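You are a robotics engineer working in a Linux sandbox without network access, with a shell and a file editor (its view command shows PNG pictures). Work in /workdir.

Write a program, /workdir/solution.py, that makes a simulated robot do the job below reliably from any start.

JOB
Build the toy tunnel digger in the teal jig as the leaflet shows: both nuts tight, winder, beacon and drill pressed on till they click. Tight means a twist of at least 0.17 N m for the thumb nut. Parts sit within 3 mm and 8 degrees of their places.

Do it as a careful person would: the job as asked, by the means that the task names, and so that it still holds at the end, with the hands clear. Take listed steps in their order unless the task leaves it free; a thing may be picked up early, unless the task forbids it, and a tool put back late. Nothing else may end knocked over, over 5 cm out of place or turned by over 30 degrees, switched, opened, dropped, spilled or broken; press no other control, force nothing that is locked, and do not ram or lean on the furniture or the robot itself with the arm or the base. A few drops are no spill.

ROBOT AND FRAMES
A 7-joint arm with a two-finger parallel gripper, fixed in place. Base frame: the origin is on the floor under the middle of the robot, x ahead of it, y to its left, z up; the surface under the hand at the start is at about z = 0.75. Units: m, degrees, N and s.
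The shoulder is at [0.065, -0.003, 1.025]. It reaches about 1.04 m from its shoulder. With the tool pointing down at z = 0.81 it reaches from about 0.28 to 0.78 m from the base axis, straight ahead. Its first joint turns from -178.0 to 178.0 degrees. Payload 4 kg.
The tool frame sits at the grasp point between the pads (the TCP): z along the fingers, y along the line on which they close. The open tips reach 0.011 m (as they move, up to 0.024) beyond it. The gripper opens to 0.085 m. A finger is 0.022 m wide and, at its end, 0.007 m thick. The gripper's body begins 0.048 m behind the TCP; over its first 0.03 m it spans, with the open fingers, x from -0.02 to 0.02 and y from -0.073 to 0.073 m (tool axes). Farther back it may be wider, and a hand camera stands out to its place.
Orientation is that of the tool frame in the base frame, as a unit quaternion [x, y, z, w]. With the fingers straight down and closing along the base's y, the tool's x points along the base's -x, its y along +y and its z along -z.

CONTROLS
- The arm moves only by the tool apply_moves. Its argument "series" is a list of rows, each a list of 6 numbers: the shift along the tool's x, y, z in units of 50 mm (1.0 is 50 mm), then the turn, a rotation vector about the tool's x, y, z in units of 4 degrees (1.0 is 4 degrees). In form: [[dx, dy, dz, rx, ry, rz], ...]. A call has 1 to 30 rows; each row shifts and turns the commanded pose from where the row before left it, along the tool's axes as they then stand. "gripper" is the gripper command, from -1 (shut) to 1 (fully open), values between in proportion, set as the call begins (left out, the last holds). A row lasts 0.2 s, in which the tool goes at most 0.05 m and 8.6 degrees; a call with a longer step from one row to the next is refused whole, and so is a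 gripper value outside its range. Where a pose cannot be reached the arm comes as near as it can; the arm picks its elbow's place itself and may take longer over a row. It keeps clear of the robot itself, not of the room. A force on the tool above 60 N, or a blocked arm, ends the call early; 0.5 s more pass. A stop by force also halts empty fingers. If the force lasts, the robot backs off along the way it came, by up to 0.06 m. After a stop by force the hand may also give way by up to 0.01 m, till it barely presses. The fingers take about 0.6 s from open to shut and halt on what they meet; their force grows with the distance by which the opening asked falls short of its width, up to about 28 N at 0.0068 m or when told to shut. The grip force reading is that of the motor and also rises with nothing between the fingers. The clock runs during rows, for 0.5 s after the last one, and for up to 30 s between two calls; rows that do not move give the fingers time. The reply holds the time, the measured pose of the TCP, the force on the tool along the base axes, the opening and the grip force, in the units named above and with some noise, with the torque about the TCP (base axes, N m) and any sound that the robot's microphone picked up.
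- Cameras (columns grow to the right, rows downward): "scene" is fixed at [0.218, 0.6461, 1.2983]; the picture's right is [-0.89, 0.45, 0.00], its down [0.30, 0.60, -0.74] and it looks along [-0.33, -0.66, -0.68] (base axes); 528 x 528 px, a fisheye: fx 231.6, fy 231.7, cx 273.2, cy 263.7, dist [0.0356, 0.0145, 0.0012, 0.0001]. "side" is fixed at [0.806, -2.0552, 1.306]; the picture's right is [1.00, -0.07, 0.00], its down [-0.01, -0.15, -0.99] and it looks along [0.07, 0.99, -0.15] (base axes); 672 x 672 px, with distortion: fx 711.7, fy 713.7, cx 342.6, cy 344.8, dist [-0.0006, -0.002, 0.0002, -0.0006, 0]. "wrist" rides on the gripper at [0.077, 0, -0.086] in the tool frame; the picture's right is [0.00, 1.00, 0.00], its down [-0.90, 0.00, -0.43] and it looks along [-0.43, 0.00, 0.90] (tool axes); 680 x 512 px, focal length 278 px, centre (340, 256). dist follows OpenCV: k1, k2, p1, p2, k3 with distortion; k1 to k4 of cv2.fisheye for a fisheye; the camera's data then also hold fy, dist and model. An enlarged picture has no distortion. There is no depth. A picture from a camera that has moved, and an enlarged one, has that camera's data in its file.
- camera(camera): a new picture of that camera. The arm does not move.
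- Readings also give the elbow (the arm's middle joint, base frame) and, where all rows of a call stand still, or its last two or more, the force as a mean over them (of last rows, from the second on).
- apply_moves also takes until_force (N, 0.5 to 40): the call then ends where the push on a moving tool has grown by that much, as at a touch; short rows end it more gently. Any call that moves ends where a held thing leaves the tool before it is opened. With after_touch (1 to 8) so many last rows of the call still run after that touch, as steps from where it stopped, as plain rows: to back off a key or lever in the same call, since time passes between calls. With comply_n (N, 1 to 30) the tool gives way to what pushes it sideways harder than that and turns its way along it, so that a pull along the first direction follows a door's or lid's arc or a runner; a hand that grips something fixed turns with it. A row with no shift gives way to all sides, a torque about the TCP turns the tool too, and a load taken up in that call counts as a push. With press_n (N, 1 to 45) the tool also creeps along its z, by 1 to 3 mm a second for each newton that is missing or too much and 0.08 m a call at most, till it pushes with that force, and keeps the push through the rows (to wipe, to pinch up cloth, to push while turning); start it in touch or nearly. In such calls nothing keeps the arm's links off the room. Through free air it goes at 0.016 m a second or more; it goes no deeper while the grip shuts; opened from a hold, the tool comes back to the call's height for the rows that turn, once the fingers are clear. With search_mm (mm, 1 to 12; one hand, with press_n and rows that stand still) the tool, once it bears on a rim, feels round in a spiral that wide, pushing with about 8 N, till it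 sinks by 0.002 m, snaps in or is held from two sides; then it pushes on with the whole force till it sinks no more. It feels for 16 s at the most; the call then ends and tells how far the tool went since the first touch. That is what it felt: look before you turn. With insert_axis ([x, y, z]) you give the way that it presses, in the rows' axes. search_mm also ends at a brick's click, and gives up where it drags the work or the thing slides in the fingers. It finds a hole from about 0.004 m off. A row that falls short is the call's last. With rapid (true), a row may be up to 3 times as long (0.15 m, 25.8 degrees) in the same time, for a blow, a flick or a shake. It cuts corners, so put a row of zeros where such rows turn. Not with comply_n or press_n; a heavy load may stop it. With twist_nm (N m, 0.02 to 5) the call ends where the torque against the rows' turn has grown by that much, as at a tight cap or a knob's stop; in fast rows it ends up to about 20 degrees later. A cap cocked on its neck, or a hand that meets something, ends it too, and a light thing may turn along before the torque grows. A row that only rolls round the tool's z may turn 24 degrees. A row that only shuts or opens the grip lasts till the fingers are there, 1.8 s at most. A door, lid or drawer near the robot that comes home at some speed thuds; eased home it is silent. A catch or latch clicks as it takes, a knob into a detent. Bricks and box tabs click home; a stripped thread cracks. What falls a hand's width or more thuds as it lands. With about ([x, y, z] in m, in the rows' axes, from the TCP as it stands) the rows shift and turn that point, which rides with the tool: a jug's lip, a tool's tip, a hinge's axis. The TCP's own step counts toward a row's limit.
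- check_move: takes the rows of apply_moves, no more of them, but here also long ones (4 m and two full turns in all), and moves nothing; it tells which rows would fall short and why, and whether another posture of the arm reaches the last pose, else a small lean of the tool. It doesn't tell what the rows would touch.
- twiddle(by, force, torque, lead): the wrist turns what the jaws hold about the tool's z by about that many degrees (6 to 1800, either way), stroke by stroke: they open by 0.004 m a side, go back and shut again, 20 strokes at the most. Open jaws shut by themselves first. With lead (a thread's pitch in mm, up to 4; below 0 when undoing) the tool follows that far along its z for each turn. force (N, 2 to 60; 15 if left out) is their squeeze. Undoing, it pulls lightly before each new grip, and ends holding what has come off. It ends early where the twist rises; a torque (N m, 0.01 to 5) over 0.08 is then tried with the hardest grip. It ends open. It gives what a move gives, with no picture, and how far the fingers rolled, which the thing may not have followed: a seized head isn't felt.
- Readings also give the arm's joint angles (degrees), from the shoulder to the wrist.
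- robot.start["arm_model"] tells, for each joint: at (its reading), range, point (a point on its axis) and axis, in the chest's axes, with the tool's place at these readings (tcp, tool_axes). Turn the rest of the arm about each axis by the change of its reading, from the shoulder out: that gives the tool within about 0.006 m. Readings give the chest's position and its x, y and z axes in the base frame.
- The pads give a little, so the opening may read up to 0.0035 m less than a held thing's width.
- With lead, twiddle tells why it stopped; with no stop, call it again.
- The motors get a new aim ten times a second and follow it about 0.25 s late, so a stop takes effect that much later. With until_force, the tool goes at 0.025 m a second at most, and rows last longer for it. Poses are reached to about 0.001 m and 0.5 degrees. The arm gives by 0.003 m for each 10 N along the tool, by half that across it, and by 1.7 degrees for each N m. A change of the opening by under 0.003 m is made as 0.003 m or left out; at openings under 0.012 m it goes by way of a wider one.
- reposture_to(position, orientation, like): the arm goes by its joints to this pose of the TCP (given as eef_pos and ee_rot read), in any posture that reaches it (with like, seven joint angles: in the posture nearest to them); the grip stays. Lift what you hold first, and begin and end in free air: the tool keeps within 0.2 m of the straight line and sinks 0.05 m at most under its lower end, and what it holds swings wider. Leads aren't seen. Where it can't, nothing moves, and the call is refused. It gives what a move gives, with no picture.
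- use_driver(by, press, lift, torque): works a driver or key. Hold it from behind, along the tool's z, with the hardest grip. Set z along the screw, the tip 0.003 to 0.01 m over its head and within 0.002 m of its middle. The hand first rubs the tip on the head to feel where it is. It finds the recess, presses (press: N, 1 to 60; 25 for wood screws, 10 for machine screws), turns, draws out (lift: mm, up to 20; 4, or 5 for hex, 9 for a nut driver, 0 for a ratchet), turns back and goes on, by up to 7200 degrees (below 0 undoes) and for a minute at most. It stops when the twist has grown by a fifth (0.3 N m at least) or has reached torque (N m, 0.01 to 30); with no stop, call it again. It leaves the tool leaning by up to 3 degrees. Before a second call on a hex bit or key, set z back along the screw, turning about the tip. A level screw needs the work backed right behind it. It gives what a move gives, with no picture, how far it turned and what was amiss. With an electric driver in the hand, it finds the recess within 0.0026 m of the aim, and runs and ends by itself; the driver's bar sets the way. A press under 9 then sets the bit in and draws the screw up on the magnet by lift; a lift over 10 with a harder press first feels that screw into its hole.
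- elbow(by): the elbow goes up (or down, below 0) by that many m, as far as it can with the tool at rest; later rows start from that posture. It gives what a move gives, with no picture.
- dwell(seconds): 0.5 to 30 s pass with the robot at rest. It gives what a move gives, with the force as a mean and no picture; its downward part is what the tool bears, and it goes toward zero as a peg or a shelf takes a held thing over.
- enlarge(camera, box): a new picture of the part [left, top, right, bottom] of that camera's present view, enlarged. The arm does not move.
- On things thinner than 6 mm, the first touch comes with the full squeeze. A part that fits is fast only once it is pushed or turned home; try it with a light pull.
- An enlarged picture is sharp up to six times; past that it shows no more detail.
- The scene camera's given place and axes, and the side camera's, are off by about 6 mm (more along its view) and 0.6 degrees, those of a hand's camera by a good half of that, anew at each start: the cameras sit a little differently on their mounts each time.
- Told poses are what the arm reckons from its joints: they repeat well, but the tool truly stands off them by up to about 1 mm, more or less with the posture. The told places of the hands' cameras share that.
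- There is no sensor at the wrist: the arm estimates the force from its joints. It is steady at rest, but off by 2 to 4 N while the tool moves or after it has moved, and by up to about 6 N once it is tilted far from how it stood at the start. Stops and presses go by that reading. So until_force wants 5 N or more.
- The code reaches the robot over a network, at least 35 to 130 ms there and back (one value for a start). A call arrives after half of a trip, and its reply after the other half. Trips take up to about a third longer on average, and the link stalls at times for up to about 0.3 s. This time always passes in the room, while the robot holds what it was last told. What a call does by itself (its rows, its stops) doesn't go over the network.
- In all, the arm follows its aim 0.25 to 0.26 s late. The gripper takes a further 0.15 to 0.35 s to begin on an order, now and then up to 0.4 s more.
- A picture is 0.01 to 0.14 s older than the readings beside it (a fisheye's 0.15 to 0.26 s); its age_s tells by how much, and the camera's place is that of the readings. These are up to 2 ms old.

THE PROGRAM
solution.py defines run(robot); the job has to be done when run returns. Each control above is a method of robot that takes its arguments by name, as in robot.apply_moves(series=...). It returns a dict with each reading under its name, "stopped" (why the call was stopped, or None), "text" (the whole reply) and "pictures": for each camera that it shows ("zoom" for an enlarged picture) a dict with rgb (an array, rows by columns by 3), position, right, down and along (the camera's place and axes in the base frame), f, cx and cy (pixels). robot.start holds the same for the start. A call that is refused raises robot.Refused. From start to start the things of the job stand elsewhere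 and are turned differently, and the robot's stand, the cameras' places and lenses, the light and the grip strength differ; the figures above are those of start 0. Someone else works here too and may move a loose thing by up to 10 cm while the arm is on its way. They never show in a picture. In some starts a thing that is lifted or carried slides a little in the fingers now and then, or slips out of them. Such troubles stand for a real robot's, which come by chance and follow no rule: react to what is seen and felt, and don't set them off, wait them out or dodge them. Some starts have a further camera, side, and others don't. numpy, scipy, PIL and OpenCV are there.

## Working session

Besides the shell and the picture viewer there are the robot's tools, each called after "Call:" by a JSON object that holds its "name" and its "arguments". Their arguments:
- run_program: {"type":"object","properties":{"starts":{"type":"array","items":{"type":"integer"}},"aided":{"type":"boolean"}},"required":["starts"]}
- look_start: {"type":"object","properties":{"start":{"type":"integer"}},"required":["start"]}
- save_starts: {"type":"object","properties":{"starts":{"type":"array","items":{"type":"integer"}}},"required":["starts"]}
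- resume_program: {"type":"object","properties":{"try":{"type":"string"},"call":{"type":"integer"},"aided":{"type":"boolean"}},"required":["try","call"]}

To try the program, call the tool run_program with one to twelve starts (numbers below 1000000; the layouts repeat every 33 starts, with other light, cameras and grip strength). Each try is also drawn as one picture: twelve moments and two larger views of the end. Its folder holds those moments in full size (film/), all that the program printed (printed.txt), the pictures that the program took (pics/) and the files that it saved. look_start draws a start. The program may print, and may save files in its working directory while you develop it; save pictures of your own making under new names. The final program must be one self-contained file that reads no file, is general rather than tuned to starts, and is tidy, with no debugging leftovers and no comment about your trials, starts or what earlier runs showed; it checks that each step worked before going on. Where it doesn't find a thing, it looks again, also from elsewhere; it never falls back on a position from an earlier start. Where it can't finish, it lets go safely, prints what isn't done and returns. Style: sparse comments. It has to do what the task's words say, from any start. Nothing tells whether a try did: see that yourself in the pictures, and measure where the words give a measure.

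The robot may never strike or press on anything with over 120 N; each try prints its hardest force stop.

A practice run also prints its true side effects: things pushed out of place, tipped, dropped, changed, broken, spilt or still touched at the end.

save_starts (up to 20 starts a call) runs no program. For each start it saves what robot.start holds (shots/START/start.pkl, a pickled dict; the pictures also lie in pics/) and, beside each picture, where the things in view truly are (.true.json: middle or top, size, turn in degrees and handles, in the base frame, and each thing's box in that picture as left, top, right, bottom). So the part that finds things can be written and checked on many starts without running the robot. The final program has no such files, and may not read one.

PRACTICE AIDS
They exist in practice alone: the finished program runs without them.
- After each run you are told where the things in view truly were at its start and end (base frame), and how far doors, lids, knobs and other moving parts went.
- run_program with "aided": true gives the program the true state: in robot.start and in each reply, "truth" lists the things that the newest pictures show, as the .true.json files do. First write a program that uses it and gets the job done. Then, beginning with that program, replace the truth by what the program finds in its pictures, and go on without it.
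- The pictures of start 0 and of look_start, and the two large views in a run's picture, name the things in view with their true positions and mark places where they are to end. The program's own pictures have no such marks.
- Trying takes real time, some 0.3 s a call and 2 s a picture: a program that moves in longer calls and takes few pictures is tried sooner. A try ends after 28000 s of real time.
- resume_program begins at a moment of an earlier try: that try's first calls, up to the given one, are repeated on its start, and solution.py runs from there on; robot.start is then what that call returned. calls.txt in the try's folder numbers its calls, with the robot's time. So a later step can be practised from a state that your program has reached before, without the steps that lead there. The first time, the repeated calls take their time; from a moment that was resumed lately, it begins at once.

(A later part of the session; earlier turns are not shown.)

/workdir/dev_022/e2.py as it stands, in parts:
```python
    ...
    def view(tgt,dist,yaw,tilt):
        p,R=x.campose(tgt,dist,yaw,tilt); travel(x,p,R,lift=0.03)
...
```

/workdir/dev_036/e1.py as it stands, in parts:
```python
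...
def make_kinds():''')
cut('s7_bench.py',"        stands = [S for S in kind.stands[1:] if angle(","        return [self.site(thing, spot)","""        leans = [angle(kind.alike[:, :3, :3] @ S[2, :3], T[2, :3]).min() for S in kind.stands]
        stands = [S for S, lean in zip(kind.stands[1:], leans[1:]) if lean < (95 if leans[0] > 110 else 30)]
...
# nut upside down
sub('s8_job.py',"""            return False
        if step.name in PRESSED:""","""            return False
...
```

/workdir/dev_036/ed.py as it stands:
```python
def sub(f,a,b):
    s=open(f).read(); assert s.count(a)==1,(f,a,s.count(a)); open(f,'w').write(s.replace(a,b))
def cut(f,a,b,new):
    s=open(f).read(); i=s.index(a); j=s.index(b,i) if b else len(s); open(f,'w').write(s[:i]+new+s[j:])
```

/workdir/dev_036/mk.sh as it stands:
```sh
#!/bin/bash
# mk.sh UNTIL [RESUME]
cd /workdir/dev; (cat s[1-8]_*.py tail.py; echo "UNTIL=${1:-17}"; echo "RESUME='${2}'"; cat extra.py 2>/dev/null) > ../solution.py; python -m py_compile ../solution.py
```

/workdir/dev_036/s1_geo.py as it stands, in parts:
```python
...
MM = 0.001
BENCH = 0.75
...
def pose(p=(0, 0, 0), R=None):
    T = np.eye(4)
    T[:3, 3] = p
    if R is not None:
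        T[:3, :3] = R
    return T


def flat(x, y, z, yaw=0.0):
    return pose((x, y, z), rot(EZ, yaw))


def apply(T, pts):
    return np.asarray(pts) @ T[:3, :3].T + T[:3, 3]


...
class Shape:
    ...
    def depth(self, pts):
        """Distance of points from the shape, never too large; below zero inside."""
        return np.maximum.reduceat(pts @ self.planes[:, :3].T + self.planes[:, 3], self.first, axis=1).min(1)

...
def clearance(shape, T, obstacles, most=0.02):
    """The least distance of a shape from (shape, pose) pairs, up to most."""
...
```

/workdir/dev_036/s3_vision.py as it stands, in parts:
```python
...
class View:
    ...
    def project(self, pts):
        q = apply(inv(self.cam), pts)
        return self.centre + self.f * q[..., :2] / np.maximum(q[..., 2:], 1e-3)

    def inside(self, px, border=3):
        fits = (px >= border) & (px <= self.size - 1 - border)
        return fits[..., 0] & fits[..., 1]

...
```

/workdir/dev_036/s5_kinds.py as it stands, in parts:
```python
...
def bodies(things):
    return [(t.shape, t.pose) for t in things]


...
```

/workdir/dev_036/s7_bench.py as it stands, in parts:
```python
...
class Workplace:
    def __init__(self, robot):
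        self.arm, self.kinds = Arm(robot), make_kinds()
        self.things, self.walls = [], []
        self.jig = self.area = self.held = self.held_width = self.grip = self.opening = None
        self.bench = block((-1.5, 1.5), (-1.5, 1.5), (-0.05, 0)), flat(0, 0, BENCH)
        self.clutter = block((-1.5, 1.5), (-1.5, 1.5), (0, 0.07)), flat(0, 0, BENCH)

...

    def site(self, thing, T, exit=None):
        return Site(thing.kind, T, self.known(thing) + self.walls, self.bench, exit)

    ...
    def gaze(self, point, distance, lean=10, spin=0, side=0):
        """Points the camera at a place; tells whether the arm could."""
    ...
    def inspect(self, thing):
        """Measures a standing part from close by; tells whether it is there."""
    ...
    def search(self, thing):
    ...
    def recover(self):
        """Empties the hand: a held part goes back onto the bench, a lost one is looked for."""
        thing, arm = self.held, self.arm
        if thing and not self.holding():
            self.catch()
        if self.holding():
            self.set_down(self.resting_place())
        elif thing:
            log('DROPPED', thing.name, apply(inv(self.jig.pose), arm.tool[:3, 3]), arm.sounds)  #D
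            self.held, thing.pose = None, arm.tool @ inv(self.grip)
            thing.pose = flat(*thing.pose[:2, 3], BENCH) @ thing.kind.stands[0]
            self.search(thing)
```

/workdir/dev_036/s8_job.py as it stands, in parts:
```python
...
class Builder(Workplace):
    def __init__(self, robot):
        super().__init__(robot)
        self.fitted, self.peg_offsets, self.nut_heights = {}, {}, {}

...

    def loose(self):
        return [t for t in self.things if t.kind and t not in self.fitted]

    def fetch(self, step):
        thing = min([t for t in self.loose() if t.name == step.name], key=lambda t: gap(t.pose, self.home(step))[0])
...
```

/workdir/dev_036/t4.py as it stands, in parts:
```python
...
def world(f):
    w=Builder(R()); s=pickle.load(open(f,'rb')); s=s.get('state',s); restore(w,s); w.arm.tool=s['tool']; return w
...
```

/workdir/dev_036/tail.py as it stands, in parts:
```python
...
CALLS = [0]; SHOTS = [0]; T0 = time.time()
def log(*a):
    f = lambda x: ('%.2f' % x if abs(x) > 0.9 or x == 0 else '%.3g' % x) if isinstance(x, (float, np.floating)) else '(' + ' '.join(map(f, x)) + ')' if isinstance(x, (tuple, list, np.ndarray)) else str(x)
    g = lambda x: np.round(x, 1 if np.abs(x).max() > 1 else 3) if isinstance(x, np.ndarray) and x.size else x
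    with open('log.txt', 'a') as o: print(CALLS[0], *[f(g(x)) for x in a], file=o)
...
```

```bash
cd /workdir/runs; sed -n '/=== step 1 /,$p' 036_start58/log.txt | cut -c1-260 | head -60; ls 036_start58/*.jpg | tail -30 | tr '\n' ' '
```

```text
55 === step 1 axle clock 116.70 real 348.26
55 plan axle 3.96 0.00 0.0955 1.86 True tilt 0.00 roll 38.22
59 inspect axle (0.58 0.01) 387 moved (-0.98 -0.302 0.00) 0.0493
65 glide stopped stopped in row 13: the held thing left the tool; the commanded pose is now the measured one (0.023 0.386) (16.30 49.10 -11.30 55.40 8.50 76.10 64.70) ()
65 TROUBLE the axle slipped out
66 DROPPED axle (-0.066 -0.038 0.167) ()
68 search axle 1 ((0.05 (-88.08 -60.45 43.85)) (0.05 (-88.09 -60.44 43.84)) (0.04 (-84.79 -66.60 43.87)))
74 study axle 3 0.07 () False
76 search axle 1 ((0.06 (-99.09 -54.40 43.94)) (0.06 (-99.17 -54.41 43.97)) (0.06 (-116.09 -79.00 43.93)))
88 search axle 9 ((0.09 (-26.01 -324.99 28.14)) (0.06 (114.01 349.33 43.66)) (0.05 (-149.07 -114.64 43.52)))
94 study axle 3 0.0231 (0.03 0.01 0.01 0.01) (0.00 (0.229 -0.0279 0.0266))
100 study axle 3 0.07 (0.08) (36.72 (-0.00273 -0.0107 0.0816))
106 study axle 3 0.07 (0.07 0.05 0.05 0.05 0.05 0.04 0.03) (24.35 (0.029 0.0152 0.0702))
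106 Traceback (most recent call last):
  File "solution.py", line 2071, in run
    if w.persist(w.install).name == 'nut': w.persist(w.fasten)
       ~~~~~~~~~^^^^^^^^^^^
  File "solution.py", line 1969, in persist
    self.recover()
    ~~~~~~~~~~~~^^
  File "solution.py", line 1614, in recover
    self.search(thing)
    ~~~~~~~~~~~^^^^^^^
  File "solution.py", line 1452, in search
    raise Lost(f'the {thing.name} was not found')
<run_path>.Lost: the axle was not found

036_start58/v00360.jpg 036_start58/v00361.jpg 036_start58/v00362.jpg 036_start58/v0040.jpg 036_start58/v0047.jpg 036_start58/v0055.jpg 036_start58/v0059.jpg 036_start58/v00740.jpg 036_start58/v00741.jpg 036_start58/v00742.jpg 036_start58/v00940.jpg 036_start58/v00941.jpg 036_start58/v00942.jpg 036_start58/v01000.jpg 036_start58/v01001.jpg 036_start58/v01002.jpg 036_start58/v01060.jpg 036_start58/v01061.jpg 036_start58/v01062.jpg 
```

```bash
cd /workdir/runs; grep -E "TROUBLE|DROPPED|CAUGHT|HEMMED|UNBLOCK|MISSED|NOT SEATED|wiggled|glide stopped|not gripped" 036_*/log.txt | cut -c1-170; grep -h "press " 036_*/log.txt | grep -c snap
```

```text
036_start51/log.txt:37 glide stopped stopped in row 6: the held thing left the tool; the commanded pose is now the measured one (0.733 0.596) (64.90 50.80 -5.10 62.50 0.4
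036_start51/log.txt:37 TROUBLE the chassis slipped out
036_start51/log.txt:38 DROPPED chassis (-0.147 -0.007 0.136) ()
036_start51/log.txt:733 TROUBLE the pipe has slid too far in the fingers
036_start54/log.txt:111 glide stopped stopped in row 9: the held thing left the tool; the commanded pose is now the measured one (0.151 15.81) (59.50 50.20 -2.40 63.00 1.
036_start54/log.txt:111 TROUBLE the red gear slipped out
036_start54/log.txt:112 DROPPED red gear (-0.115 -0.092 0.111) ()
036_start54/log.txt:203 glide stopped stopped in row 9: the held thing left the tool; the commanded pose is now the measured one (0.176 116.39) (60.90 51.90 -4.70 61.90 3
036_start54/log.txt:203 TROUBLE the shell slipped out
036_start54/log.txt:204 DROPPED shell (-0.142 -0.095 0.098) ()
036_start57/log.txt:171   wiggled (-0.9 0.7 3.10) force (-0.2 -2.80 4.80) () 
036_start57/log.txt:172   wiggled (0.328 0.271 0.092) force (-0.8 1.10 4.30) () 
036_start58/log.txt:65 glide stopped stopped in row 13: the held thing left the tool; the commanded pose is now the measured one (0.023 0.386) (16.30 49.10 -11.30 55.40 8
036_start58/log.txt:65 TROUBLE the axle slipped out
036_start58/log.txt:66 DROPPED axle (-0.066 -0.038 0.167) ()
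036_start59/log.txt:38 glide stopped stopped in row 10: the held thing left the tool; the commanded pose is now the measured one (0.0752 1.00) (56.90 48.10 -21.30 70.30 1
036_start59/log.txt:38 TROUBLE the chassis slipped out
036_start59/log.txt:39 CAUGHT 0.0067 0.0505
036_start59/log.txt:40 glide stopped stopped in row 10: the held thing left the tool; the commanded pose is now the measured one (0.278 74.02) (44.20 34.10 -12.50 81.70 7
036_start59/log.txt:40 TROUBLE the chassis slipped out
036_start59/log.txt:41 DROPPED chassis (0.09 -0.021 0.183) ()
036_start60/log.txt:161 NOT SEATED 0 0 0
036_start61/log.txt:96 glide stopped stopped in row 3: the held thing left the tool; the commanded pose is now the measured one (0.108 16.70) (74.20 47.30 -13.30 69.70 10
036_start61/log.txt:96 TROUBLE the axle slipped out
036_start61/log.txt:97 DROPPED axle (-0.142 -0.108 0.116) ()
26
```

```bash
cd /workdir/runs/036_start58; ls pics | tr '\n' ' '; python - <<'E'
import cv2,numpy as np,glob
fs=sorted(glob.glob('pics/*.png'))
print(len(fs))
E
```

```text
000_scene.json 000_scene.png 000_side.json 000_side.png 000_wrist.json 000_wrist.png 004_wrist.json 004_wrist.png 007_zoom.json 007_zoom.png 008_zoom.json 008_zoom.png 009_zoom.json 009_zoom.png 011_zoom.json 011_zoom.png 012_zoom.json 012_zoom.png 013_zoom.json 013_zoom.png 016_zoom.json 016_zoom.png 017_zoom.json 017_zoom.png 018_zoom.json 018_zoom.png 020_zoom.json 020_zoom.png 021_zoom.json 021_zoom.png 024_zoom.json 024_zoom.png 025_zoom.json 025_zoom.png 027_zoom.json 027_zoom.png 028_zoom.json 028_zoom.png 032_zoom.json 032_zoom.png 033_zoom.json 033_zoom.png 036_zoom.json 036_zoom.png 038_zoom.json 038_zoom.png 041_zoom.json 041_zoom.png 043_zoom.json 043_zoom.png 048_zoom.json 048_zoom.png 057_zoom.json 057_zoom.png 067_zoom.json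 067_zoom.png 072_zoom.json 072_zoom.png 083_zoom.json 083_zoom.png 085_zoom.json 085_zoom.png 088_zoom.json 088_zoom.png 090_zoom.json 090_zoom.png 093_zoom.json 093_zoom.png 095_zoom.json 095_zoom.png 096_zoom.json 096_zoom.png 097_zoom.json 097_zoom.png 100_zoom.json 100_zoom.png 101_zoom.json 101_zoom.png 102_zoom.json 102_zoom.png 104_zoom.json 104_zoom.png 105_zoom.json 105_zoom.png 106_zoom.json 106_zoom.png 109_zoom.json 109_zoom.png 111_zoom.json 111_zoom.png 113_zoom.json 113_zoom.png 116_zoom.json 116_zoom.png 118_zoom.json 118_zoom.png 120_zoom.json 120_zoom.png 123_zoom.json 123_zoom.png 125_zoom.json 125_zoom.png 127_zoom.json 127_zoom.png 52
```

View /workdir/runs/036_start58/film.png

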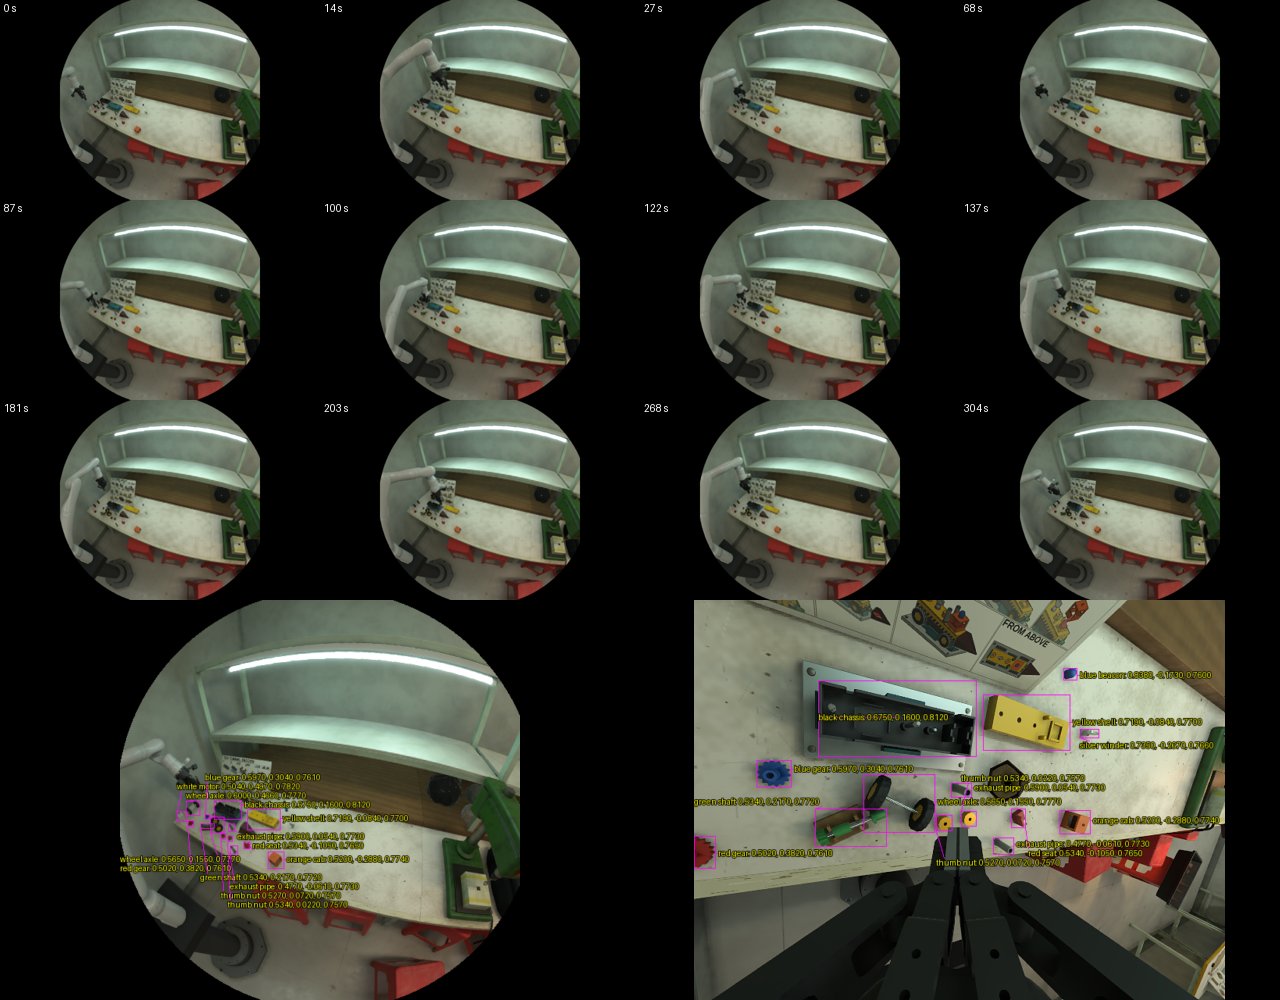

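```bash
cd /workdir/dev; sed -n '130,220p' s5_kinds.py; cat t4.py; cd ../runs/036_start58; python - <<'E'
import cv2,numpy as np
a=[cv2.imread(f'pics/{n:03d}_zoom.png') for n in (83,85,93,101)]
a=[cv2.resize(x,(680,512)) for x in a]
cv2.imwrite('/tmp/a.png',np.vstack([np.hstack(a[:2]),np.hstack(a[2:])]))
E
tail -45 calls.txt | cut -c1-110 | head -0
```

```text
        'motor': Kind(motor_shape(), pinches((0, 0, 38), EY, 32, (6,)) + pinches((0, 0, 38), EX, 36, (6,), cost=0.2), half, 180,
                      falls=[(EY, 90, (0, 0, 26), 32), (EX, 90, (0, 0, 26), 36)]),
        'winder': Kind(winder_shape(), pinches((0, 0, 26), EY, 4.8, (8,)) + pinches((0, 0, 26), EX, 29.8, (7,), cost=1),
                       half, 180, falls=[(EX, 99.3, (0, 1.5, 27), 29.8)]),
    }


class Thing:
    def __init__(self, name, shape, T, kind=None):
        self.name, self.shape, self.pose, self.kind = name, shape, T, kind


def bodies(things):
    return [(t.shape, t.pose) for t in things]


def nearby(pairs, point, distance):
    return [(shape, T) for shape, T in pairs if np.linalg.norm(np.clip(point, *shape.bounds(T)) - point) < distance]


def pinpoint(views, shape, period, starts, spread, known, keep=4):
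    """Searches the level round each start, through all turns about the upright; returns scored poses, best first."""
    step = max(1.5 * MM, shape.radius / 14)
    turn = np.degrees(1.6 * step / shape.radius)
    rough, found = [], []
    for T in starts:
        shown, others = seeing(views, shape, T, 4), nearby(known, T[:3, 3], 0.15)
        if shown:
            poses = turned(shape, T, np.arange(0, period or 1, turn))
            rough += [(*r, shown, others) for r in best_of(shown[:1], shape, poses, grid(spread, step), 0.7 * step, others, 3)]
    for _, T, shown, others in sorted(rough, key=lambda r: -r[0])[:keep]:
        finer = turned(shape, T, np.arange(-2, 3) * turn / 3 if period else [0])
        _, T = best_of(shown[:2], shape, finer, grid(step, step / 3), 0.3 * step, others)[0]
        T = fit(shown, shape, T, (5, 5, 0.6, 0, 0, 10 if period else 0), others, reaches=(step / MM / 2 + 0.7, 1.2, 0.8))
        score, count = agreement(shown, shape, T, others)
        if clearance(shape, T, others) > -2.5 * MM:
            whole = max(view.inside(view.project(apply(T, shape.corners))).mean() for view in shown)
            found.append((score * count / (count + 10) * min(1, 0.3 + whole), T))
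    return sorted(found, key=lambda f: -f[0])


def discover(views, kind, stand, area, known):
    """Scored poses at which a part of this kind seems to stand apart from all that is known."""
    shape = kind.shape
    middle = apply(stand, shape.middle)
    spots = likely_spots(views, shape, area, middle[2], known, 16 if shape.solids[0].colour in PLAIN else 6)
    return pinpoint(views, shape, kind.period_at(stand), [shifted(stand, p - middle) for p in spots], np.clip(0.8 * shape.radius, 0.014, 0.055), known, 10)


def resting_on(shape, T, others):
    """Whether a part touches something without being sunk in it; pegs in its holes don't count."""
    pts = apply(T, shape.probes)
    depths = np.min([other.depth(apply(inv(place), pts)) for other, place in others], 0)
    return np.percentile(depths, 4) > -2 * MM and clearance(shape, T, others) < 3 * MM


def polish(views, shape, T, step, turn, others, bench, grades=(0.5, 0.25)):
    """Refines a rough pose in all six ways; returns it with its score if the part could rest there."""
    for fine in grades:
        poses = [nudge(T, np.r_[0, 0, 0, np.radians(a)], apply(T, shape.middle)) for a in grid(fine * turn, fine * turn, np.eye(3))]
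        _, T = best_of(views, shape, poses, grid(2 * fine * step, fine * step, np.eye(3)), fine * step, most=120)[0]
    T = fit(views, shape, T, (4, 4, 4, 8, 8, 8), others, reaches=(step / MM / 2 + 1, 1.8, 1.3, 0.9, 0.6))
    score, count = agreement(views, shape, T, others)
    return [(score * count / (count + 10), T)] if resting_on(shape, T, [*others, bench]) else []


def rummage(views, kind, point, spread, known, bench):
    """Searches round a point for a part that lies anyhow on or against other things; returns scored poses, best first."""
    shape, (attitudes, turn) = kind.shape, kind.attitudes()
    others, step = nearby(known, point, spread + 2 * shape.radius), max(2 * MM, 0.4 * np.radians(turn) * shape.radius)
    views = [view.apart_from(others) for view in views]
    lens, top = views[0].cam[:3, 3], max([other.bounds(T)[1][2] for other, T in others], default=BENCH)
    rough = []
    for z in np.arange(BENCH + 0.022, top + 0.03, 0.04):
        centre = point + (lens - point) * (z - point[2]) / (lens[2] - point[2])
        poses = [pose(centre - R @ shape.middle, R) for R in attitudes]
        for score, T in best_of(views[:1], shape, poses, grid(spread, step), 0.7 * step, keep=600, most=100):
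            middle = apply(T, shape.middle)
            turned_back = np.radians(rotvec(turn_onto(centre - lens, middle - lens)))
            rough.append((score, unit(middle - lens), nudge(T, np.r_[0, 0, 0, turned_back], middle)))
    rays, ranged = [], []
    for _, ray, T in sorted(rough, key=lambda r: -r[0]):
        if len(rays) < 120 and sum(angle(ray, other) < 1.5 for other in rays) < 30:
            rays.append(ray)
            ranged += best_of(views, shape, [T], grid(0.03, step, [ray]), 0.7 * step)
    found = []
    for _, T in sorted(ranged, key=lambda r: -r[0])[:14]:
        if sum(gap(T, other)[0] < 2 * step for _, other in found) < 5:
            found += polish(views, shape, T, step, turn, others, bench)
    return sorted(found, key=lambda f: -f[0])
from dv import *
exec(open('tail.py').read().split('def run(')[0].replace("with open('log.txt', 'a') as o: print(CALLS[0], *[f(g(x)) for x in a], file=o)","print(*[f(g(x)) for x in a])"))
import dv
dv.log=log; dv.extra=extra; dv.shot=lambda *a:None
class R: start=dict(eef_pos=[.3,.3,1],ee_rot=[0,1,0,0],gripper_width=.05,wrist_force=[0,0,0])
def world(f):
    w=Builder(R()); s=pickle.load(open(f,'rb')); s=s.get('state',s); restore(w,s); w.arm.tool=s['tool']; return w
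if __name__=='__main__':
    w=world('../runs/016_start8/state16.pkl'); d=[t for t in w.things if t.name=='drill'][0]
    goal=w.site(d,w.named('shaft').pose@STEPS[16].place,0.04*w.jig.pose[:3,0]); src=w.site(d,d.pose)
    for i,g in enumerate(d.kind.grips):
        print(i,src.strains[i],src.stance(i).cost,goal.strains[i],goal.stance(i).cost, clearance(hand_shape(g.width+.014),g.tool,[(d.shape,np.eye(4))]))
```

View /tmp/a.png

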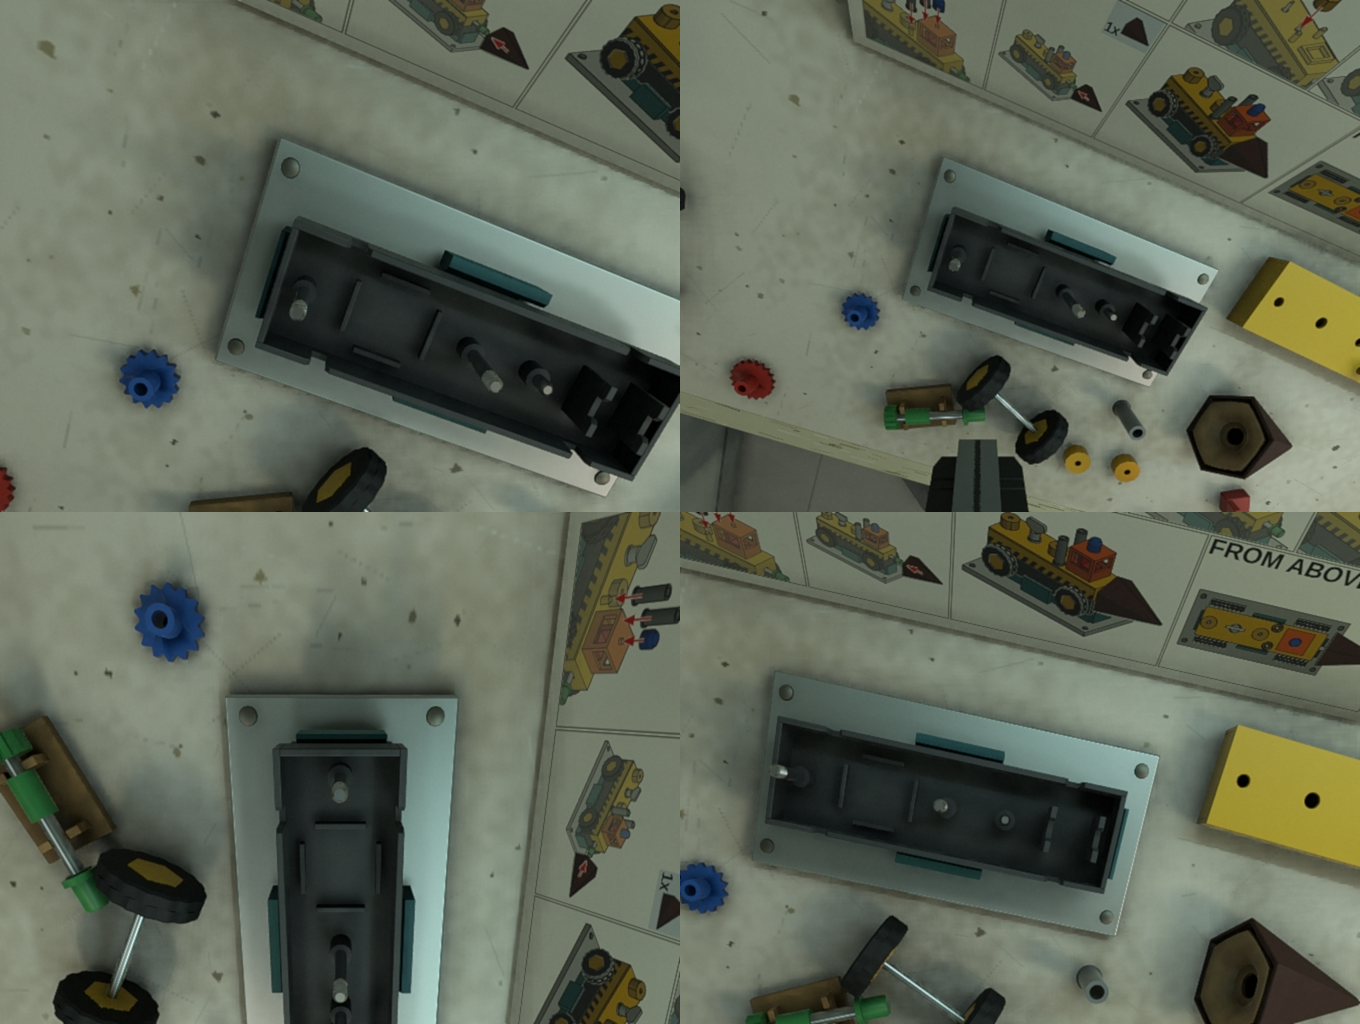

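```bash
cd /workdir/dev; sed -n '60,212p' s1_geo.py; cat dv.py; cat > t35.py <<'E'
from t4 import *
import json
f='../runs/036_start58/v00940.pkl'; w=world(f)
print([t.name for t in w.things])
k=w.kinds['axle']
for yaw in (-25,65):
    T=flat(0.565,0.155,BENCH,yaw)@k.stands[0]
    print(yaw,[(t.name,round(clearance(k.shape,T,[(t.shape,t.pose)])/MM,1)) for t in w.things if clearance(k.shape,T,[(t.shape,t.pose)])<0.01])
E
python t35.py
```

```text
def shifted(T, d):
    return pose(T[:3, 3] + d, T[:3, :3])


def yaw_of(T):
    return np.degrees(np.arctan2(T[1, 0], T[0, 0]))


def angle(a, b):
    return np.degrees(np.arccos(np.clip(unit(a) @ unit(b), -1, 1)))


def gap(A, B):
    return np.linalg.norm(A[:3, 3] - B[:3, 3]), np.linalg.norm(rotvec(A[:3, :3].T @ B[:3, :3]))


def turn_onto(a, b):
    return rot(unit(np.cross(a, b)), angle(a, b))


# ---------------------------------------------------------------- shapes (given in mm)

def box(x, y, z, bevel=0.0):
    corners = np.array(list(itertools.product(x, y, z)), float)
    if not bevel:
        return corners
    inward = np.sign(corners.mean(0) - corners) * bevel
    return np.vstack([corners + inward * (1 - e) for e in np.eye(3)])


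def along(axis, pts):
    return np.roll(pts, (axis + 1) % 3, axis=1)


def lathe(profile, at=(0, 0), axis=2, n=24):
    a = np.arange(n) * 2 * np.pi / n
    return along(axis, np.vstack([np.c_[at[0] + r * np.cos(a), at[1] + r * np.sin(a), np.full(n, h)] for r, h in profile]))


def rod(r, span, at=(0, 0), axis=2, tip=0.0, n=24):
    top = [(r, span[1] - tip), (r - tip, span[1])] if tip else [(r, span[1])]
    return lathe([(r, span[0])] + top, at, axis, n)


def prism(outline, span, axis):
    return along(axis, np.array([(a, b, h) for h in span for a, b in outline], float))


def mirrored(solids, axis):
    return solids + [pts * (1 - 2 * np.eye(3)[axis]) for pts in solids]


def paint(colour, *solids):
    return [(colour, pts) for pts in solids]


def ring(r, h, at=(0, 0), axis=2, side=1, n=24):
    return lathe([(r, h)], at, axis, n), side * np.eye(3)[axis]


class Solid:
    def __init__(self, colour, pts):
        self.colour, self.pts = colour, pts * MM
        hull = ConvexHull(pts)
        eq = hull.equations
        face = np.argmax(np.abs(eq[:, None] - eq[None]).max(2) < 1e-5, axis=1)
        self.planes = eq[np.unique(face)] * [1, 1, 1, MM]
        self.triangles = self.pts[hull.simplices]
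        self.edges = [(*np.delete(tri, k), eq[i, :3], eq[j, :3])
                      for i, tri in enumerate(hull.simplices) for k, j in enumerate(hull.neighbors[i]) if face[i] < face[j]]


class Shape:
    """Convex solids, with points spread along their edges, along marks drawn on them and over their skin."""

    def __init__(self, solids, marks=(), pitch=1.2, skin=2.5):
        self.solids = [Solid(c, p) for c, p in solids]
        self.corners = np.vstack([s.pts for s in self.solids])
        self.lo, self.hi = self.corners.min(0), self.corners.max(0)
        self.middle, self.radius = (self.lo + self.hi) / 2, np.linalg.norm(self.hi - self.lo) / 2
        self.planes = np.vstack([s.planes for s in self.solids])
        self.first = np.cumsum([0] + [len(s.planes) for s in self.solids[:-1]])
        self.spread_edges(marks, pitch * MM)
        self.spread_skin(skin * MM)
        pts = np.vstack([[s.pts.mean(0) for s in self.solids], self.corners, self.edge])
        self.probes = pts[np.unique(np.round(pts / (1.6 * pitch * MM)), axis=0, return_index=True)[1]]

    def spread_edges(self, marks, step):
        rows = [(s.pts[i], s.pts[j], n1, n2, n1 @ n2 < 0.55) for s in self.solids for i, j, n1, n2 in s.edges]
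        rows += [(a * MM, b * MM, n, n, True) for pts, n in marks for a, b in zip(pts, np.roll(pts, 1, 0))]
        a, b, n1, n2, sharp = map(np.array, zip(*rows))
        count = np.maximum(1, np.round(np.linalg.norm(b - a, axis=1) / step)).astype(int)
        k = np.repeat(np.arange(len(a)), count)
        edge = a[k] + (b - a)[k] * np.concatenate([(np.arange(c) + 0.5) / c for c in count])[:, None]
        keep = np.all([self.depth(edge + (0.15 * p[k] - 0.05 * q[k]) * MM) > 0 for p, q in ((n1, n2), (n2, n1))], 0)
        k = k[keep]
        self.edge, self.tangent, self.n1, self.n2, self.sharp = edge[keep], unit(b - a)[k], n1[k], n2[k], sharp[k]

    def spread_skin(self, step):
        rng = np.random.default_rng(0)
        pts, colours = [], []
        for s in self.solids:
            tri = s.triangles
            area = np.linalg.norm(np.cross(tri[:, 1] - tri[:, 0], tri[:, 2] - tri[:, 0]), axis=1) / 2
            n = int(area.sum() / step ** 2) + 4
            pts.append(np.einsum('nk,nkd->nd', rng.dirichlet([1, 1, 1], n), tri[rng.choice(len(tri), n, p=area / area.sum())]))
            colours += [s.colour] * n
        pts = np.vstack(pts)
        keep = rng.permutation(np.flatnonzero(self.depth(pts) > -0.1 * MM))
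        self.skin, self.skin_colour = pts[keep], np.array(colours)[keep]

    def depth(self, pts):
        """Distance of points from the shape, never too large; below zero inside."""
        return np.maximum.reduceat(pts @ self.planes[:, :3].T + self.planes[:, 3], self.first, axis=1).min(1)

    def bounds(self, T):
        middle, half = apply(T, self.middle), np.abs(T[:3, :3]) @ (self.hi - self.middle)
        return middle - half, middle + half

    def hides(self, pts, eye, grow=-0.15 * MM):
        out = np.zeros(len(pts), bool)
        ray = eye - pts + 1e-9
        ends = (self.lo - abs(grow) - pts) / ray, (self.hi + abs(grow) - pts) / ray
        near = np.minimum(*ends).max(1, initial=0) < np.maximum(*ends).min(1, initial=1)
        if near.any():
            height = pts[near] @ self.planes[:, :3].T + self.planes[:, 3] - grow
            slope = ray[near] @ self.planes[:, :3].T + 1e-12
            t = -height / slope
            enter = np.maximum.reduceat(np.where(slope < 0, t, 0), self.first, axis=1)
            leave = np.minimum.reduceat(np.where(slope > 0, t, 1), self.first, axis=1)
            out[near] = (np.maximum(enter, 0) < np.minimum(leave, 1)).any(1)
        return out

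    def facing_edges(self, eye):
        ray = eye - self.edge
        a, b = (ray * self.n1).sum(1) > 0, (ray * self.n2).sum(1) > 0
        return np.flatnonzero((a != b) | (a & b & self.sharp))


def clearance(shape, T, obstacles, most=0.02):
    """The least distance of a shape from (shape, pose) pairs, up to most."""
    lo, hi = shape.bounds(T)
    for other, place in obstacles:
        a, b = other.bounds(place)
        if (a - hi).max() < most and (lo - b).max() < most:
            between = inv(T) @ place
            for solid, pts in ((shape, apply(between, other.probes)), (other, apply(inv(between), shape.probes))):
                pts = pts[((pts > solid.lo - most) & (pts < solid.hi + most)).all(1)]
                if len(pts):
                    most = min(most, solid.depth(pts).min())
            if most < 0:
                break
    return most
import pickle,glob,os,sys,time
for _f in sorted(glob.glob('/workdir/dev/s[1-9]_*.py')): exec(compile(open(_f).read(),_f,'exec'))
np.set_printoptions(precision=4,suppress=True,linewidth=160)
class Eye: 
    def __init__(s,m=None,white=(255,255,255)): s.mount=TOLD_MOUNT.copy() if m is None else m; s.white=np.array(white,'f4')
def mkview(d,eye):
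    v=View.__new__(View); v.tool,v.f,v.centre,v.width=d['tool'],d['f'],d['centre'],d['width']; v.rgb=d['rgb'].astype('f4'); v.size=np.array(v.rgb.shape[1::-1]); v.cache={}; v.eye=eye; return v
def load(f,eye): return [mkview(d,eye) for d in pickle.load(open(f,'rb'))]
def draw(view,items,gamma=0.7,others=()):
    im=(255*(view.rgb/255)**gamma).astype('u1').copy()
    for i,(shape,T) in enumerate(items):
        pts,px,n=view.edges(shape,T,[o for j,o in enumerate(items) if j!=i]+list(others),most=5000)
        for p,q in zip(px,n):
            t=np.array([q[1],-q[0]])*1.0
            cv2.line(im,tuple(np.round((p-t)*16).astype(int)),tuple(np.round((p+t)*16).astype(int)),(255,0,255),1,cv2.LINE_AA,4)
    return im
def sheet(ims,cols,path='/workdir/pics/m.png',flip=True,scale=1):
    ims=[i[::-1,::-1] if flip else i for i in ims]
    while len(ims)%cols: ims.append(ims[0]*0)
    W=np.vstack([np.hstack(ims[i:i+cols]) for i in range(0,len(ims),cols)])
    if scale!=1: W=cv2.resize(W,None,fx=scale,fy=scale,interpolation=cv2.INTER_AREA)
    cv2.imwrite(path,W[...,::-1])
['jig', 'leaflet', 'shell', 'chassis', 'drill', 'axle', 'cab', 'shaft', 'blue gear', 'seat', 'nut', 'nut', 'beacon', 'pipe', 'pipe', 'motor', 'winder', 'red gear', 'rest']
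-25 [('shaft', np.float64(-5.9)), ('rest', np.float64(7.4))]
65 [('jig', np.float64(6.9)), ('shaft', np.float64(-1.0)), ('rest', np.float64(2.8))]
```

```bash
cd /workdir/dev; cat s6_plan.py; cat > e18.py <<'E'
from ed import sub, cut
f='s5_kinds.py'
sub(f,"""        if clearance(shape, T, others) > -2.5 * MM:
            whole = max(view.inside(view.project(apply(T, shape.corners))).mean() for view in shown)
            found.append((score * count / (count + 10) * min(1, 0.3 + whole), T))
""","""        whole = max(view.inside(view.project(apply(T, shape.corners))).mean() for view in shown)
        found.append((score * count / (count + 10) * min(1, 0.3 + whole) * room_for(shape, T, others), T))
""")
sub(f,"def pinpoint(",'''def depths(pts, others):
    return np.min([other.depth(apply(inv(place), pts)) for other, place in others], 0)


def room_for(shape, T, others):
    """The odds that a part can be at a pose. It may overlap a little with its neighbours, having pushed them as it fell."""
    if clearance(shape, T, others) > -2.5 * MM:
        return 1.0
    return 0.8 * (np.mean(depths(apply(T, shape.skin[:300]), others) < 0.5 * MM) < 0.2)


def pinpoint(''')
cut(f,"    pts = apply(T, shape.probes)\n    depths","\n\ndef polish","""    return np.percentile(depths(apply(T, shape.probes), others), 4) > -2 * MM and clearance(shape, T, others) < 3 * MM
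""")
f='s7_bench.py'
sub(f,"""            thing.pose = flat(*thing.pose[:2, 3], BENCH) @ thing.kind.stands[0]
            self.search(thing)
""","""            thing.pose = flat(*thing.pose[:2, 3], BENCH) @ thing.kind.stands[0]
            self.search(thing)
            for other in self.loose():
                if other is not thing and clearance(thing.shape, thing.pose, bodies([other])) < 2 * MM:
                    log('TOUCHED', other.name)  #D
                    if self.gaze(other.pose[:3, 3], 0.25, 0) and not self.inspect(other):
                        self.search(other)
""")
sub(f,"""    def site(self, thing, T, exit=None):""","""    def loose(self):
        return [t for t in self.things if t.kind and t not in self.fitted]

    def site(self, thing, T, exit=None):""")
sub(f,"self.things, self.walls = [], []","self.things, self.walls, self.fitted = [], [], {}")
f='s8_job.py'
sub(f,"""    def loose(self):
        return [t for t in self.things if t.kind and t not in self.fitted]

""","")
sub(f,"self.fitted, self.peg_offsets, self.nut_heights = {}, {}, {}","self.peg_offsets, self.nut_heights = {}, {}")
E
python e18.py; cat > extra.py <<'E'
def hook(w):
    w.held = [t for t in w.things if t.name == 'axle'][int(np.argmin([np.linalg.norm(t.pose[:2,3]-[0.601,0.376]) for t in w.things if t.name == 'axle']))]
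    w.grip, w.held_width, w.opening = np.diag([-1.,1,-1,1]), 0.012, 0.03; w.arm.aim = w.arm.tool; CALLS[0] = 65
E
./mk.sh 3 /workdir/runs/036_start58/state1.pkl
```

```text
# ---------------------------------------------------------------- planning

HOVER = 0.05
ROOMY = 0.008
Stance = collections.namedtuple('Stance', 'cost turn opening')
Plan = collections.namedtuple('Plan', 'cost grip pick place target')
NO_PLAN = Plan(np.inf, None, None, None, None)


class Site:
    """A pose of a part and the best way for the hand to hold it there with each grip; exit is the way out of a fitting."""

    def __init__(self, kind, T, obstacles, bench, exit=None):
        self.kind, self.pose, self.bench, self.exit = kind, T, bench, exit
        self.obstacles = nearby(obstacles, T[:3, 3], 0.45)
        self.tools = T @ kind.alike @ np.array([g.tool for g in kind.grips])[:, None]
        self.strains = strain(self.tools)
        if exit is not None:
            self.strains[np.linalg.norm(wrist_of(self.tools) + exit - SHOULDER, axis=-1) > FULL_REACH + 0.008] += 6
        self.stance = functools.cache(self.find_stance)

    def crowding(self, T, width, opening):
        back = -HOVER * T[:3, 2] if self.exit is None else self.exit
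        shut, wide = hand_shape(width), hand_shape(opening)
        if clearance(shut, T, [self.bench], 1.5 * MM) < 1.5 * MM or clearance(wide, T, [(self.kind.shape, self.pose)], MM) < MM:
            return np.inf
        least = clearance(shut, T, self.obstacles, ROOMY)
        for share in (0, 0.3, 0.65, 1):
            least = clearance(wide, shifted(T, share * back), self.obstacles, least)
            if least < 0.1 * MM:
                return np.inf
        return 3 * (1 - least / ROOMY) ** 2 + 5 * ramp(least, 1.1 * MM, 0)

    def find_stance(self, i):
        width, best = self.kind.grips[i].width, Stance(np.inf, None, None)
        for k in np.argsort(self.strains[i]):
            for spare, extra in ((14 * MM, 0), (6.5 * MM, 0.6)) if self.exit is None else ((6 * MM, 0),):
                cost, opening = self.strains[i, k] + extra, min(width + spare, 0.085)
                if cost < best.cost - 0.1:
                    cost += self.crowding(self.tools[i, k], width, opening)
                    if cost < best.cost:
                        best = Stance(cost, self.kind.alike[k], opening)
        return best

    def has_grip(self, most):
        return any(self.stance(i).cost < most for i in np.argsort(self.strains.min(1)))


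def first_move(sites):
    """The first move in the cheapest chain that takes a part from the first site to the last, by way of any of the others."""
    grips, goal = sites[0].kind.grips, len(sites) - 1
    own = np.array([g.cost + 2 for g in grips])
    costs = np.array([site.strains.min(1) for site in sites])
    fitting = np.zeros_like(costs)
    if sites[goal].exit is not None:
        fitting[goal] = [g.fitting for g in grips]
    while True:
        to_go = np.r_[np.full(goal, np.inf), 0]
        for _ in range(4):
            onward = costs + fitting + to_go[:, None]
            totals = costs + own + onward.min(0)
            to_go = np.r_[totals.min(1)[:goal], 0]
        if to_go[0] == np.inf:
            return NO_PLAN
        chain = [(0, totals[0].argmin())]
        while len(chain) < 8 and (site := onward[:, chain[-1][1]].argmin()) != goal:
            chain += [(site, chain[-1][1]), (site, totals[site].argmin())]
        chain.append((goal, chain[-1][1]))
        # Costs start as hopes; a site is searched for clashes only once the best chain runs through it.
        for site, grip in [chain[0], *chain[:0:-1]]:
            if costs[site, grip] != sites[site].stance(grip).cost:
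                costs[site, grip] = sites[site].stance(grip).cost
                break
        else:
            target, grip = sites[chain[1][0]], chain[1][1]
            return Plan(to_go[0], grips[grip], sites[0].stance(grip), target.stance(grip), target)


def free_spots(kind, stand, area, obstacles, near, period):
    """Poses in which a part could rest on the bench, apart from other things and handy for the arm."""
    (frame, lo, hi), cell, found = area, 0.004, []
    size = np.int32((hi - lo) / cell)
    free = np.pad(np.ones(size[::-1] - 4, np.uint8), 2)
    for shape, T in obstacles:
        for solid in shape.solids:
            cv2.fillConvexPoly(free, cv2.convexHull(np.int32((apply(inv(frame) @ T, solid.pts)[:, :2] - lo) / cell)), 0)
    room = cv2.distanceTransform(free, cv2.DIST_L2, 5) * cell
    cells = np.mgrid[:size[0]:3, :size[1]:3].reshape(2, -1).T
    pts = apply(frame, np.c_[lo + (cells + 0.5) * cell, np.zeros(len(cells))])
    handy = 2 * np.abs(np.linalg.norm((pts - SHOULDER)[:, :2], axis=1) - 0.52) + 0.5 * np.linalg.norm(pts - near, axis=1)
    centred = shifted(stand, -apply(stand, kind.shape.middle) * [1, 1, 0])
    for yaw in np.arange(0, period or 1, 30):
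        outline = np.unique(np.rint(apply(flat(0, 0, 0, yaw) @ centred, kind.shape.probes)[:, :2] / cell).astype(int), axis=0)
        at = (cells[:, None] + outline).clip(0, size - 1)
        least = room[at[..., 1], at[..., 0]].min(1)
        costs = np.where(least > 0.014, handy + ramp(least, 0.045, 0.01), np.inf)
        for _ in range(3):
            if np.isfinite(costs.min()):
                found.append(flat(*pts[costs.argmin()], yaw_of(frame) + yaw) @ centred)
                costs[np.linalg.norm(pts - found[-1][:3, 3], axis=1) < 0.08] = np.inf
    return found


def route(start, target, load, obstacles, aside, step):
    """A path that stays as low as the obstacles allow; load holds (shape, pose in the tool frame) pairs."""
    def lift(T, margin):
        for height in np.arange(0, 0.32, 0.012):
            up = within_reach(shifted(T, height * EZ))
            if all(clearance(shape, up @ at, obstacles, margin) >= margin for shape, at in load):
                return height
        return np.inf

    best, least = None, np.inf
    for (margin, cost), corners in itertools.product(((0.016, 0), (0.006, 0.2)), ([start, target], [start, *aside, target])):
        if cost + sum(gap(*pair)[0] for pair in zip(corners, corners[1:])) < least - 0.15:
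            ways = (swing(corners, step, 8, upright) for upright in (0, 0.4, 0.8))
            path = next((way for way in ways if passable([within_reach(T) for T in way[1:-1]] or [target])), None)
            if path is None:
                continue
            lifts = np.array([0, *[lift(T, margin) for T in path], 0])
            lifts = np.max([lifts[:-2], lifts[1:-1], lifts[2:]], 0)
            if np.isfinite(lifts).all():
                path = [start, *[within_reach(shifted(T, h * EZ)) for T, h in zip(path, lifts)], target]
                cost += sum(gap(*pair)[0] for pair in zip(path, path[1:]))
                if cost < least:
                    best, least = path, cost
    return best and [T for a, b in zip(best, best[1:]) if max(gap(a, b)) > 1e-4 for T in line(a, b, 1.1 * step, 8.4)]
```

Call:
{"name": "resume_program", "arguments": {"try": "036_start58", "call": 65}}

```text
start 58: the program ran to its end; ended at 257 s after 58 calls; force stops 0; side effects: none; picture: runs/037_start58/film.png
truly, at the start (base frame, m): black chassis middle [0.707, 0.393, 0.784], turned -87.0 degrees; wheel axle middle [0.6, 0.466, 0.777], turned -90.0 degrees; wheel axle middle [0.601, 0.376, 0.777], turned -105.0 degrees; white motor middle [0.504, 0.497, 0.782], turned 164.0 degrees; red gear middle [0.502, 0.382, 0.761], turned 179.0 degrees; blue gear middle [0.597, 0.304, 0.761], turned 5.0 degrees; green shaft middle [0.539, 0.215, 0.772], turned 32.0 degrees; yellow shell middle [0.719, -0.084, 0.77], turned -93.0 degrees; exhaust pipe middle [0.59, 0.054, 0.773], turned 110.0 degrees; exhaust pipe middle [0.477, -0.061, 0.773], turned -120.0 degrees; red seat middle [0.534, -0.105, 0.765], turned -58.0 degrees; orange cab middle [0.52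, -0.288, 0.774], turned 170.0 degrees; thumb nut middle [0.527, 0.072, 0.757], turned 162.0 degrees; thumb nut middle [0.534, 0.022, 0.757], turned 133.0 degrees; blue beacon middle [0.838, -0.173, 0.76], turned -75.0 degrees; silver winder middle [0.735, -0.267, 0.766], turned 88.0 degrees
truly, at the end (base frame, m): black chassis middle [0.675, 0.16, 0.812], turned -90.0 degrees; wheel axle middle [0.676, 0.094, 0.792], turned -90.0 degrees; wheel axle middle [0.676, 0.226, 0.792], turned 90.0 degrees; white motor middle [0.504, 0.497, 0.782], turned 164.0 degrees; red gear middle [0.502, 0.382, 0.761], turned 179.0 degrees; blue gear middle [0.597, 0.304, 0.761], turned 5.0 degrees; green shaft middle [0.534, 0.217, 0.772], turned -157.0 degrees; yellow shell middle [0.719, -0.084, 0.77], turned -93.0 degrees; exhaust pipe middle [0.59, 0.054, 0.773], turned 110.0 degrees; exhaust pipe middle [0.477, -0.061, 0.773], turned -120.0 degrees; red seat middle [0.534, -0.105, 0.765], turned -58.0 degrees; orange cab middle [0.52, -0.288, 0.774], turned 170.0 degrees; thumb nut middle [0.527, 0.072, 0.757], turned 162.0 degrees; thumb nut middle [0.534, 0.022, 0.757], turned 133.0 degrees; blue beacon middle [0.838, -0.173, 0.76], turned -75.0 degrees; silver winder middle [0.735, -0.267, 0.766], turned 88.0 degrees
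left ['motor', 'red gear', 'blue gear', 'shaft', 'shell', 'nut', 'nut', 'winder', 'seat', 'cab', 'beacon', 'pipe', 'pipe', 'drill']
```

```bash
cd /workdir/runs; cut -c1-220 037_start58/log.txt | head -50
```

```text
65 === step 1 axle clock 136.90 real 104.70
66 DROPPED axle (-0.066 -0.037 0.167) ()
68 search axle 1 ((0.42 (-72.20 -69.79 27.35)) (0.42 (-72.20 -69.79 27.35)) (0.42 (-72.20 -69.78 27.33)))
75 study axle 3 0.0231 (0.57 0.57 0.57 0.52 0.52 0.38 0.03 0.03 0.03 0.02 0.02) (1.60 (0.00346 -0.11 0.0262))
75 TOUCHED shaft
77 inspect shaft (0.27 0.01 0.1 0.01) 311 moved (-4.00 2.40 -0.00) 6.19
79 search shaft 1 ((0.34 (-5.28 1.63 21.96)) (0.34 (-5.28 1.63 21.96)) (0.34 (-5.28 1.63 21.96)))
86 study shaft 3 0.0187 (0.45 0.45 0.45 0.41 0.41 0.41 0.41 0.41 0.41 0.41 0.29 0.27) (4.74 (-0.0575 -0.141 0.0219))
86 plan axle 4.00 0.00 0.136 1.86 True tilt 1.60 roll -43.76
89 inspect axle (0.53 0.00) 385 moved (-0.8 -1.10 -0.00) 0.162
97 toy chassis 0.523 0.522 981 (-0.057 0.866 0.00) -0.446
97 hold 0.453 (-0.388 0.184 -0.013) -0.5 | 0.289 (0.00 0.4 -1.80) 0.3 | 0.265 (-1.50 1.00 -2.00) 2.50 | w 14.00 
97 support chassis 0.534 957 (0.038 0.015 0.00) -0.00303 tilt 0.256 posture (0.6 72.20 69.20 0.2 0.3)
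100 insert (0.073 0.565 -0.447) force (0.2 -1.80 3.10) ()
104 toy chassis 0.606 0.606 803 (-0.103 0.268 0.00) -0.178
104 placed axle 0.552 0.545 299 (-0.189 0.106 0.127) 0.126
104   rival 1.16 1.82
104 === step 2 axle clock 218.50 real 221.94
104 plan axle 4.20 0.00 0.305 1.89 True tilt 10.00 roll 55.35
107 inspect axle (0.56 0.00) 395 moved (-0.579 -0.377 -0.00) 0.141
115 toy chassis 0.609 0.609 663 (0.346 -0.158 0.00) -0.00507
115 hold 0.515 (-0.329 -0.318 -0.011) -0.2 | 0.334 (-0.00 -0.1 -1.60) 0.5 | 0.315 (-0.8 0.8 -2.00) 1.90 | w 14.00 
115 support chassis 0.603 679 (0.012 0.001 0.00) -0.000917 tilt 0.229 posture (0.6 68.10 80.80 0.1 0.3)
118 insert (0.467 0.743 0.068) force (-0.1 -2.00 5.30) ()
122 toy chassis 0.665 0.665 855 (0.2 1.00 0.00) 0.194
122 placed axle 0.552 0.569 267 (-0.154 0.044 0.174) -0.42
122   rival 1.14 3.02
```

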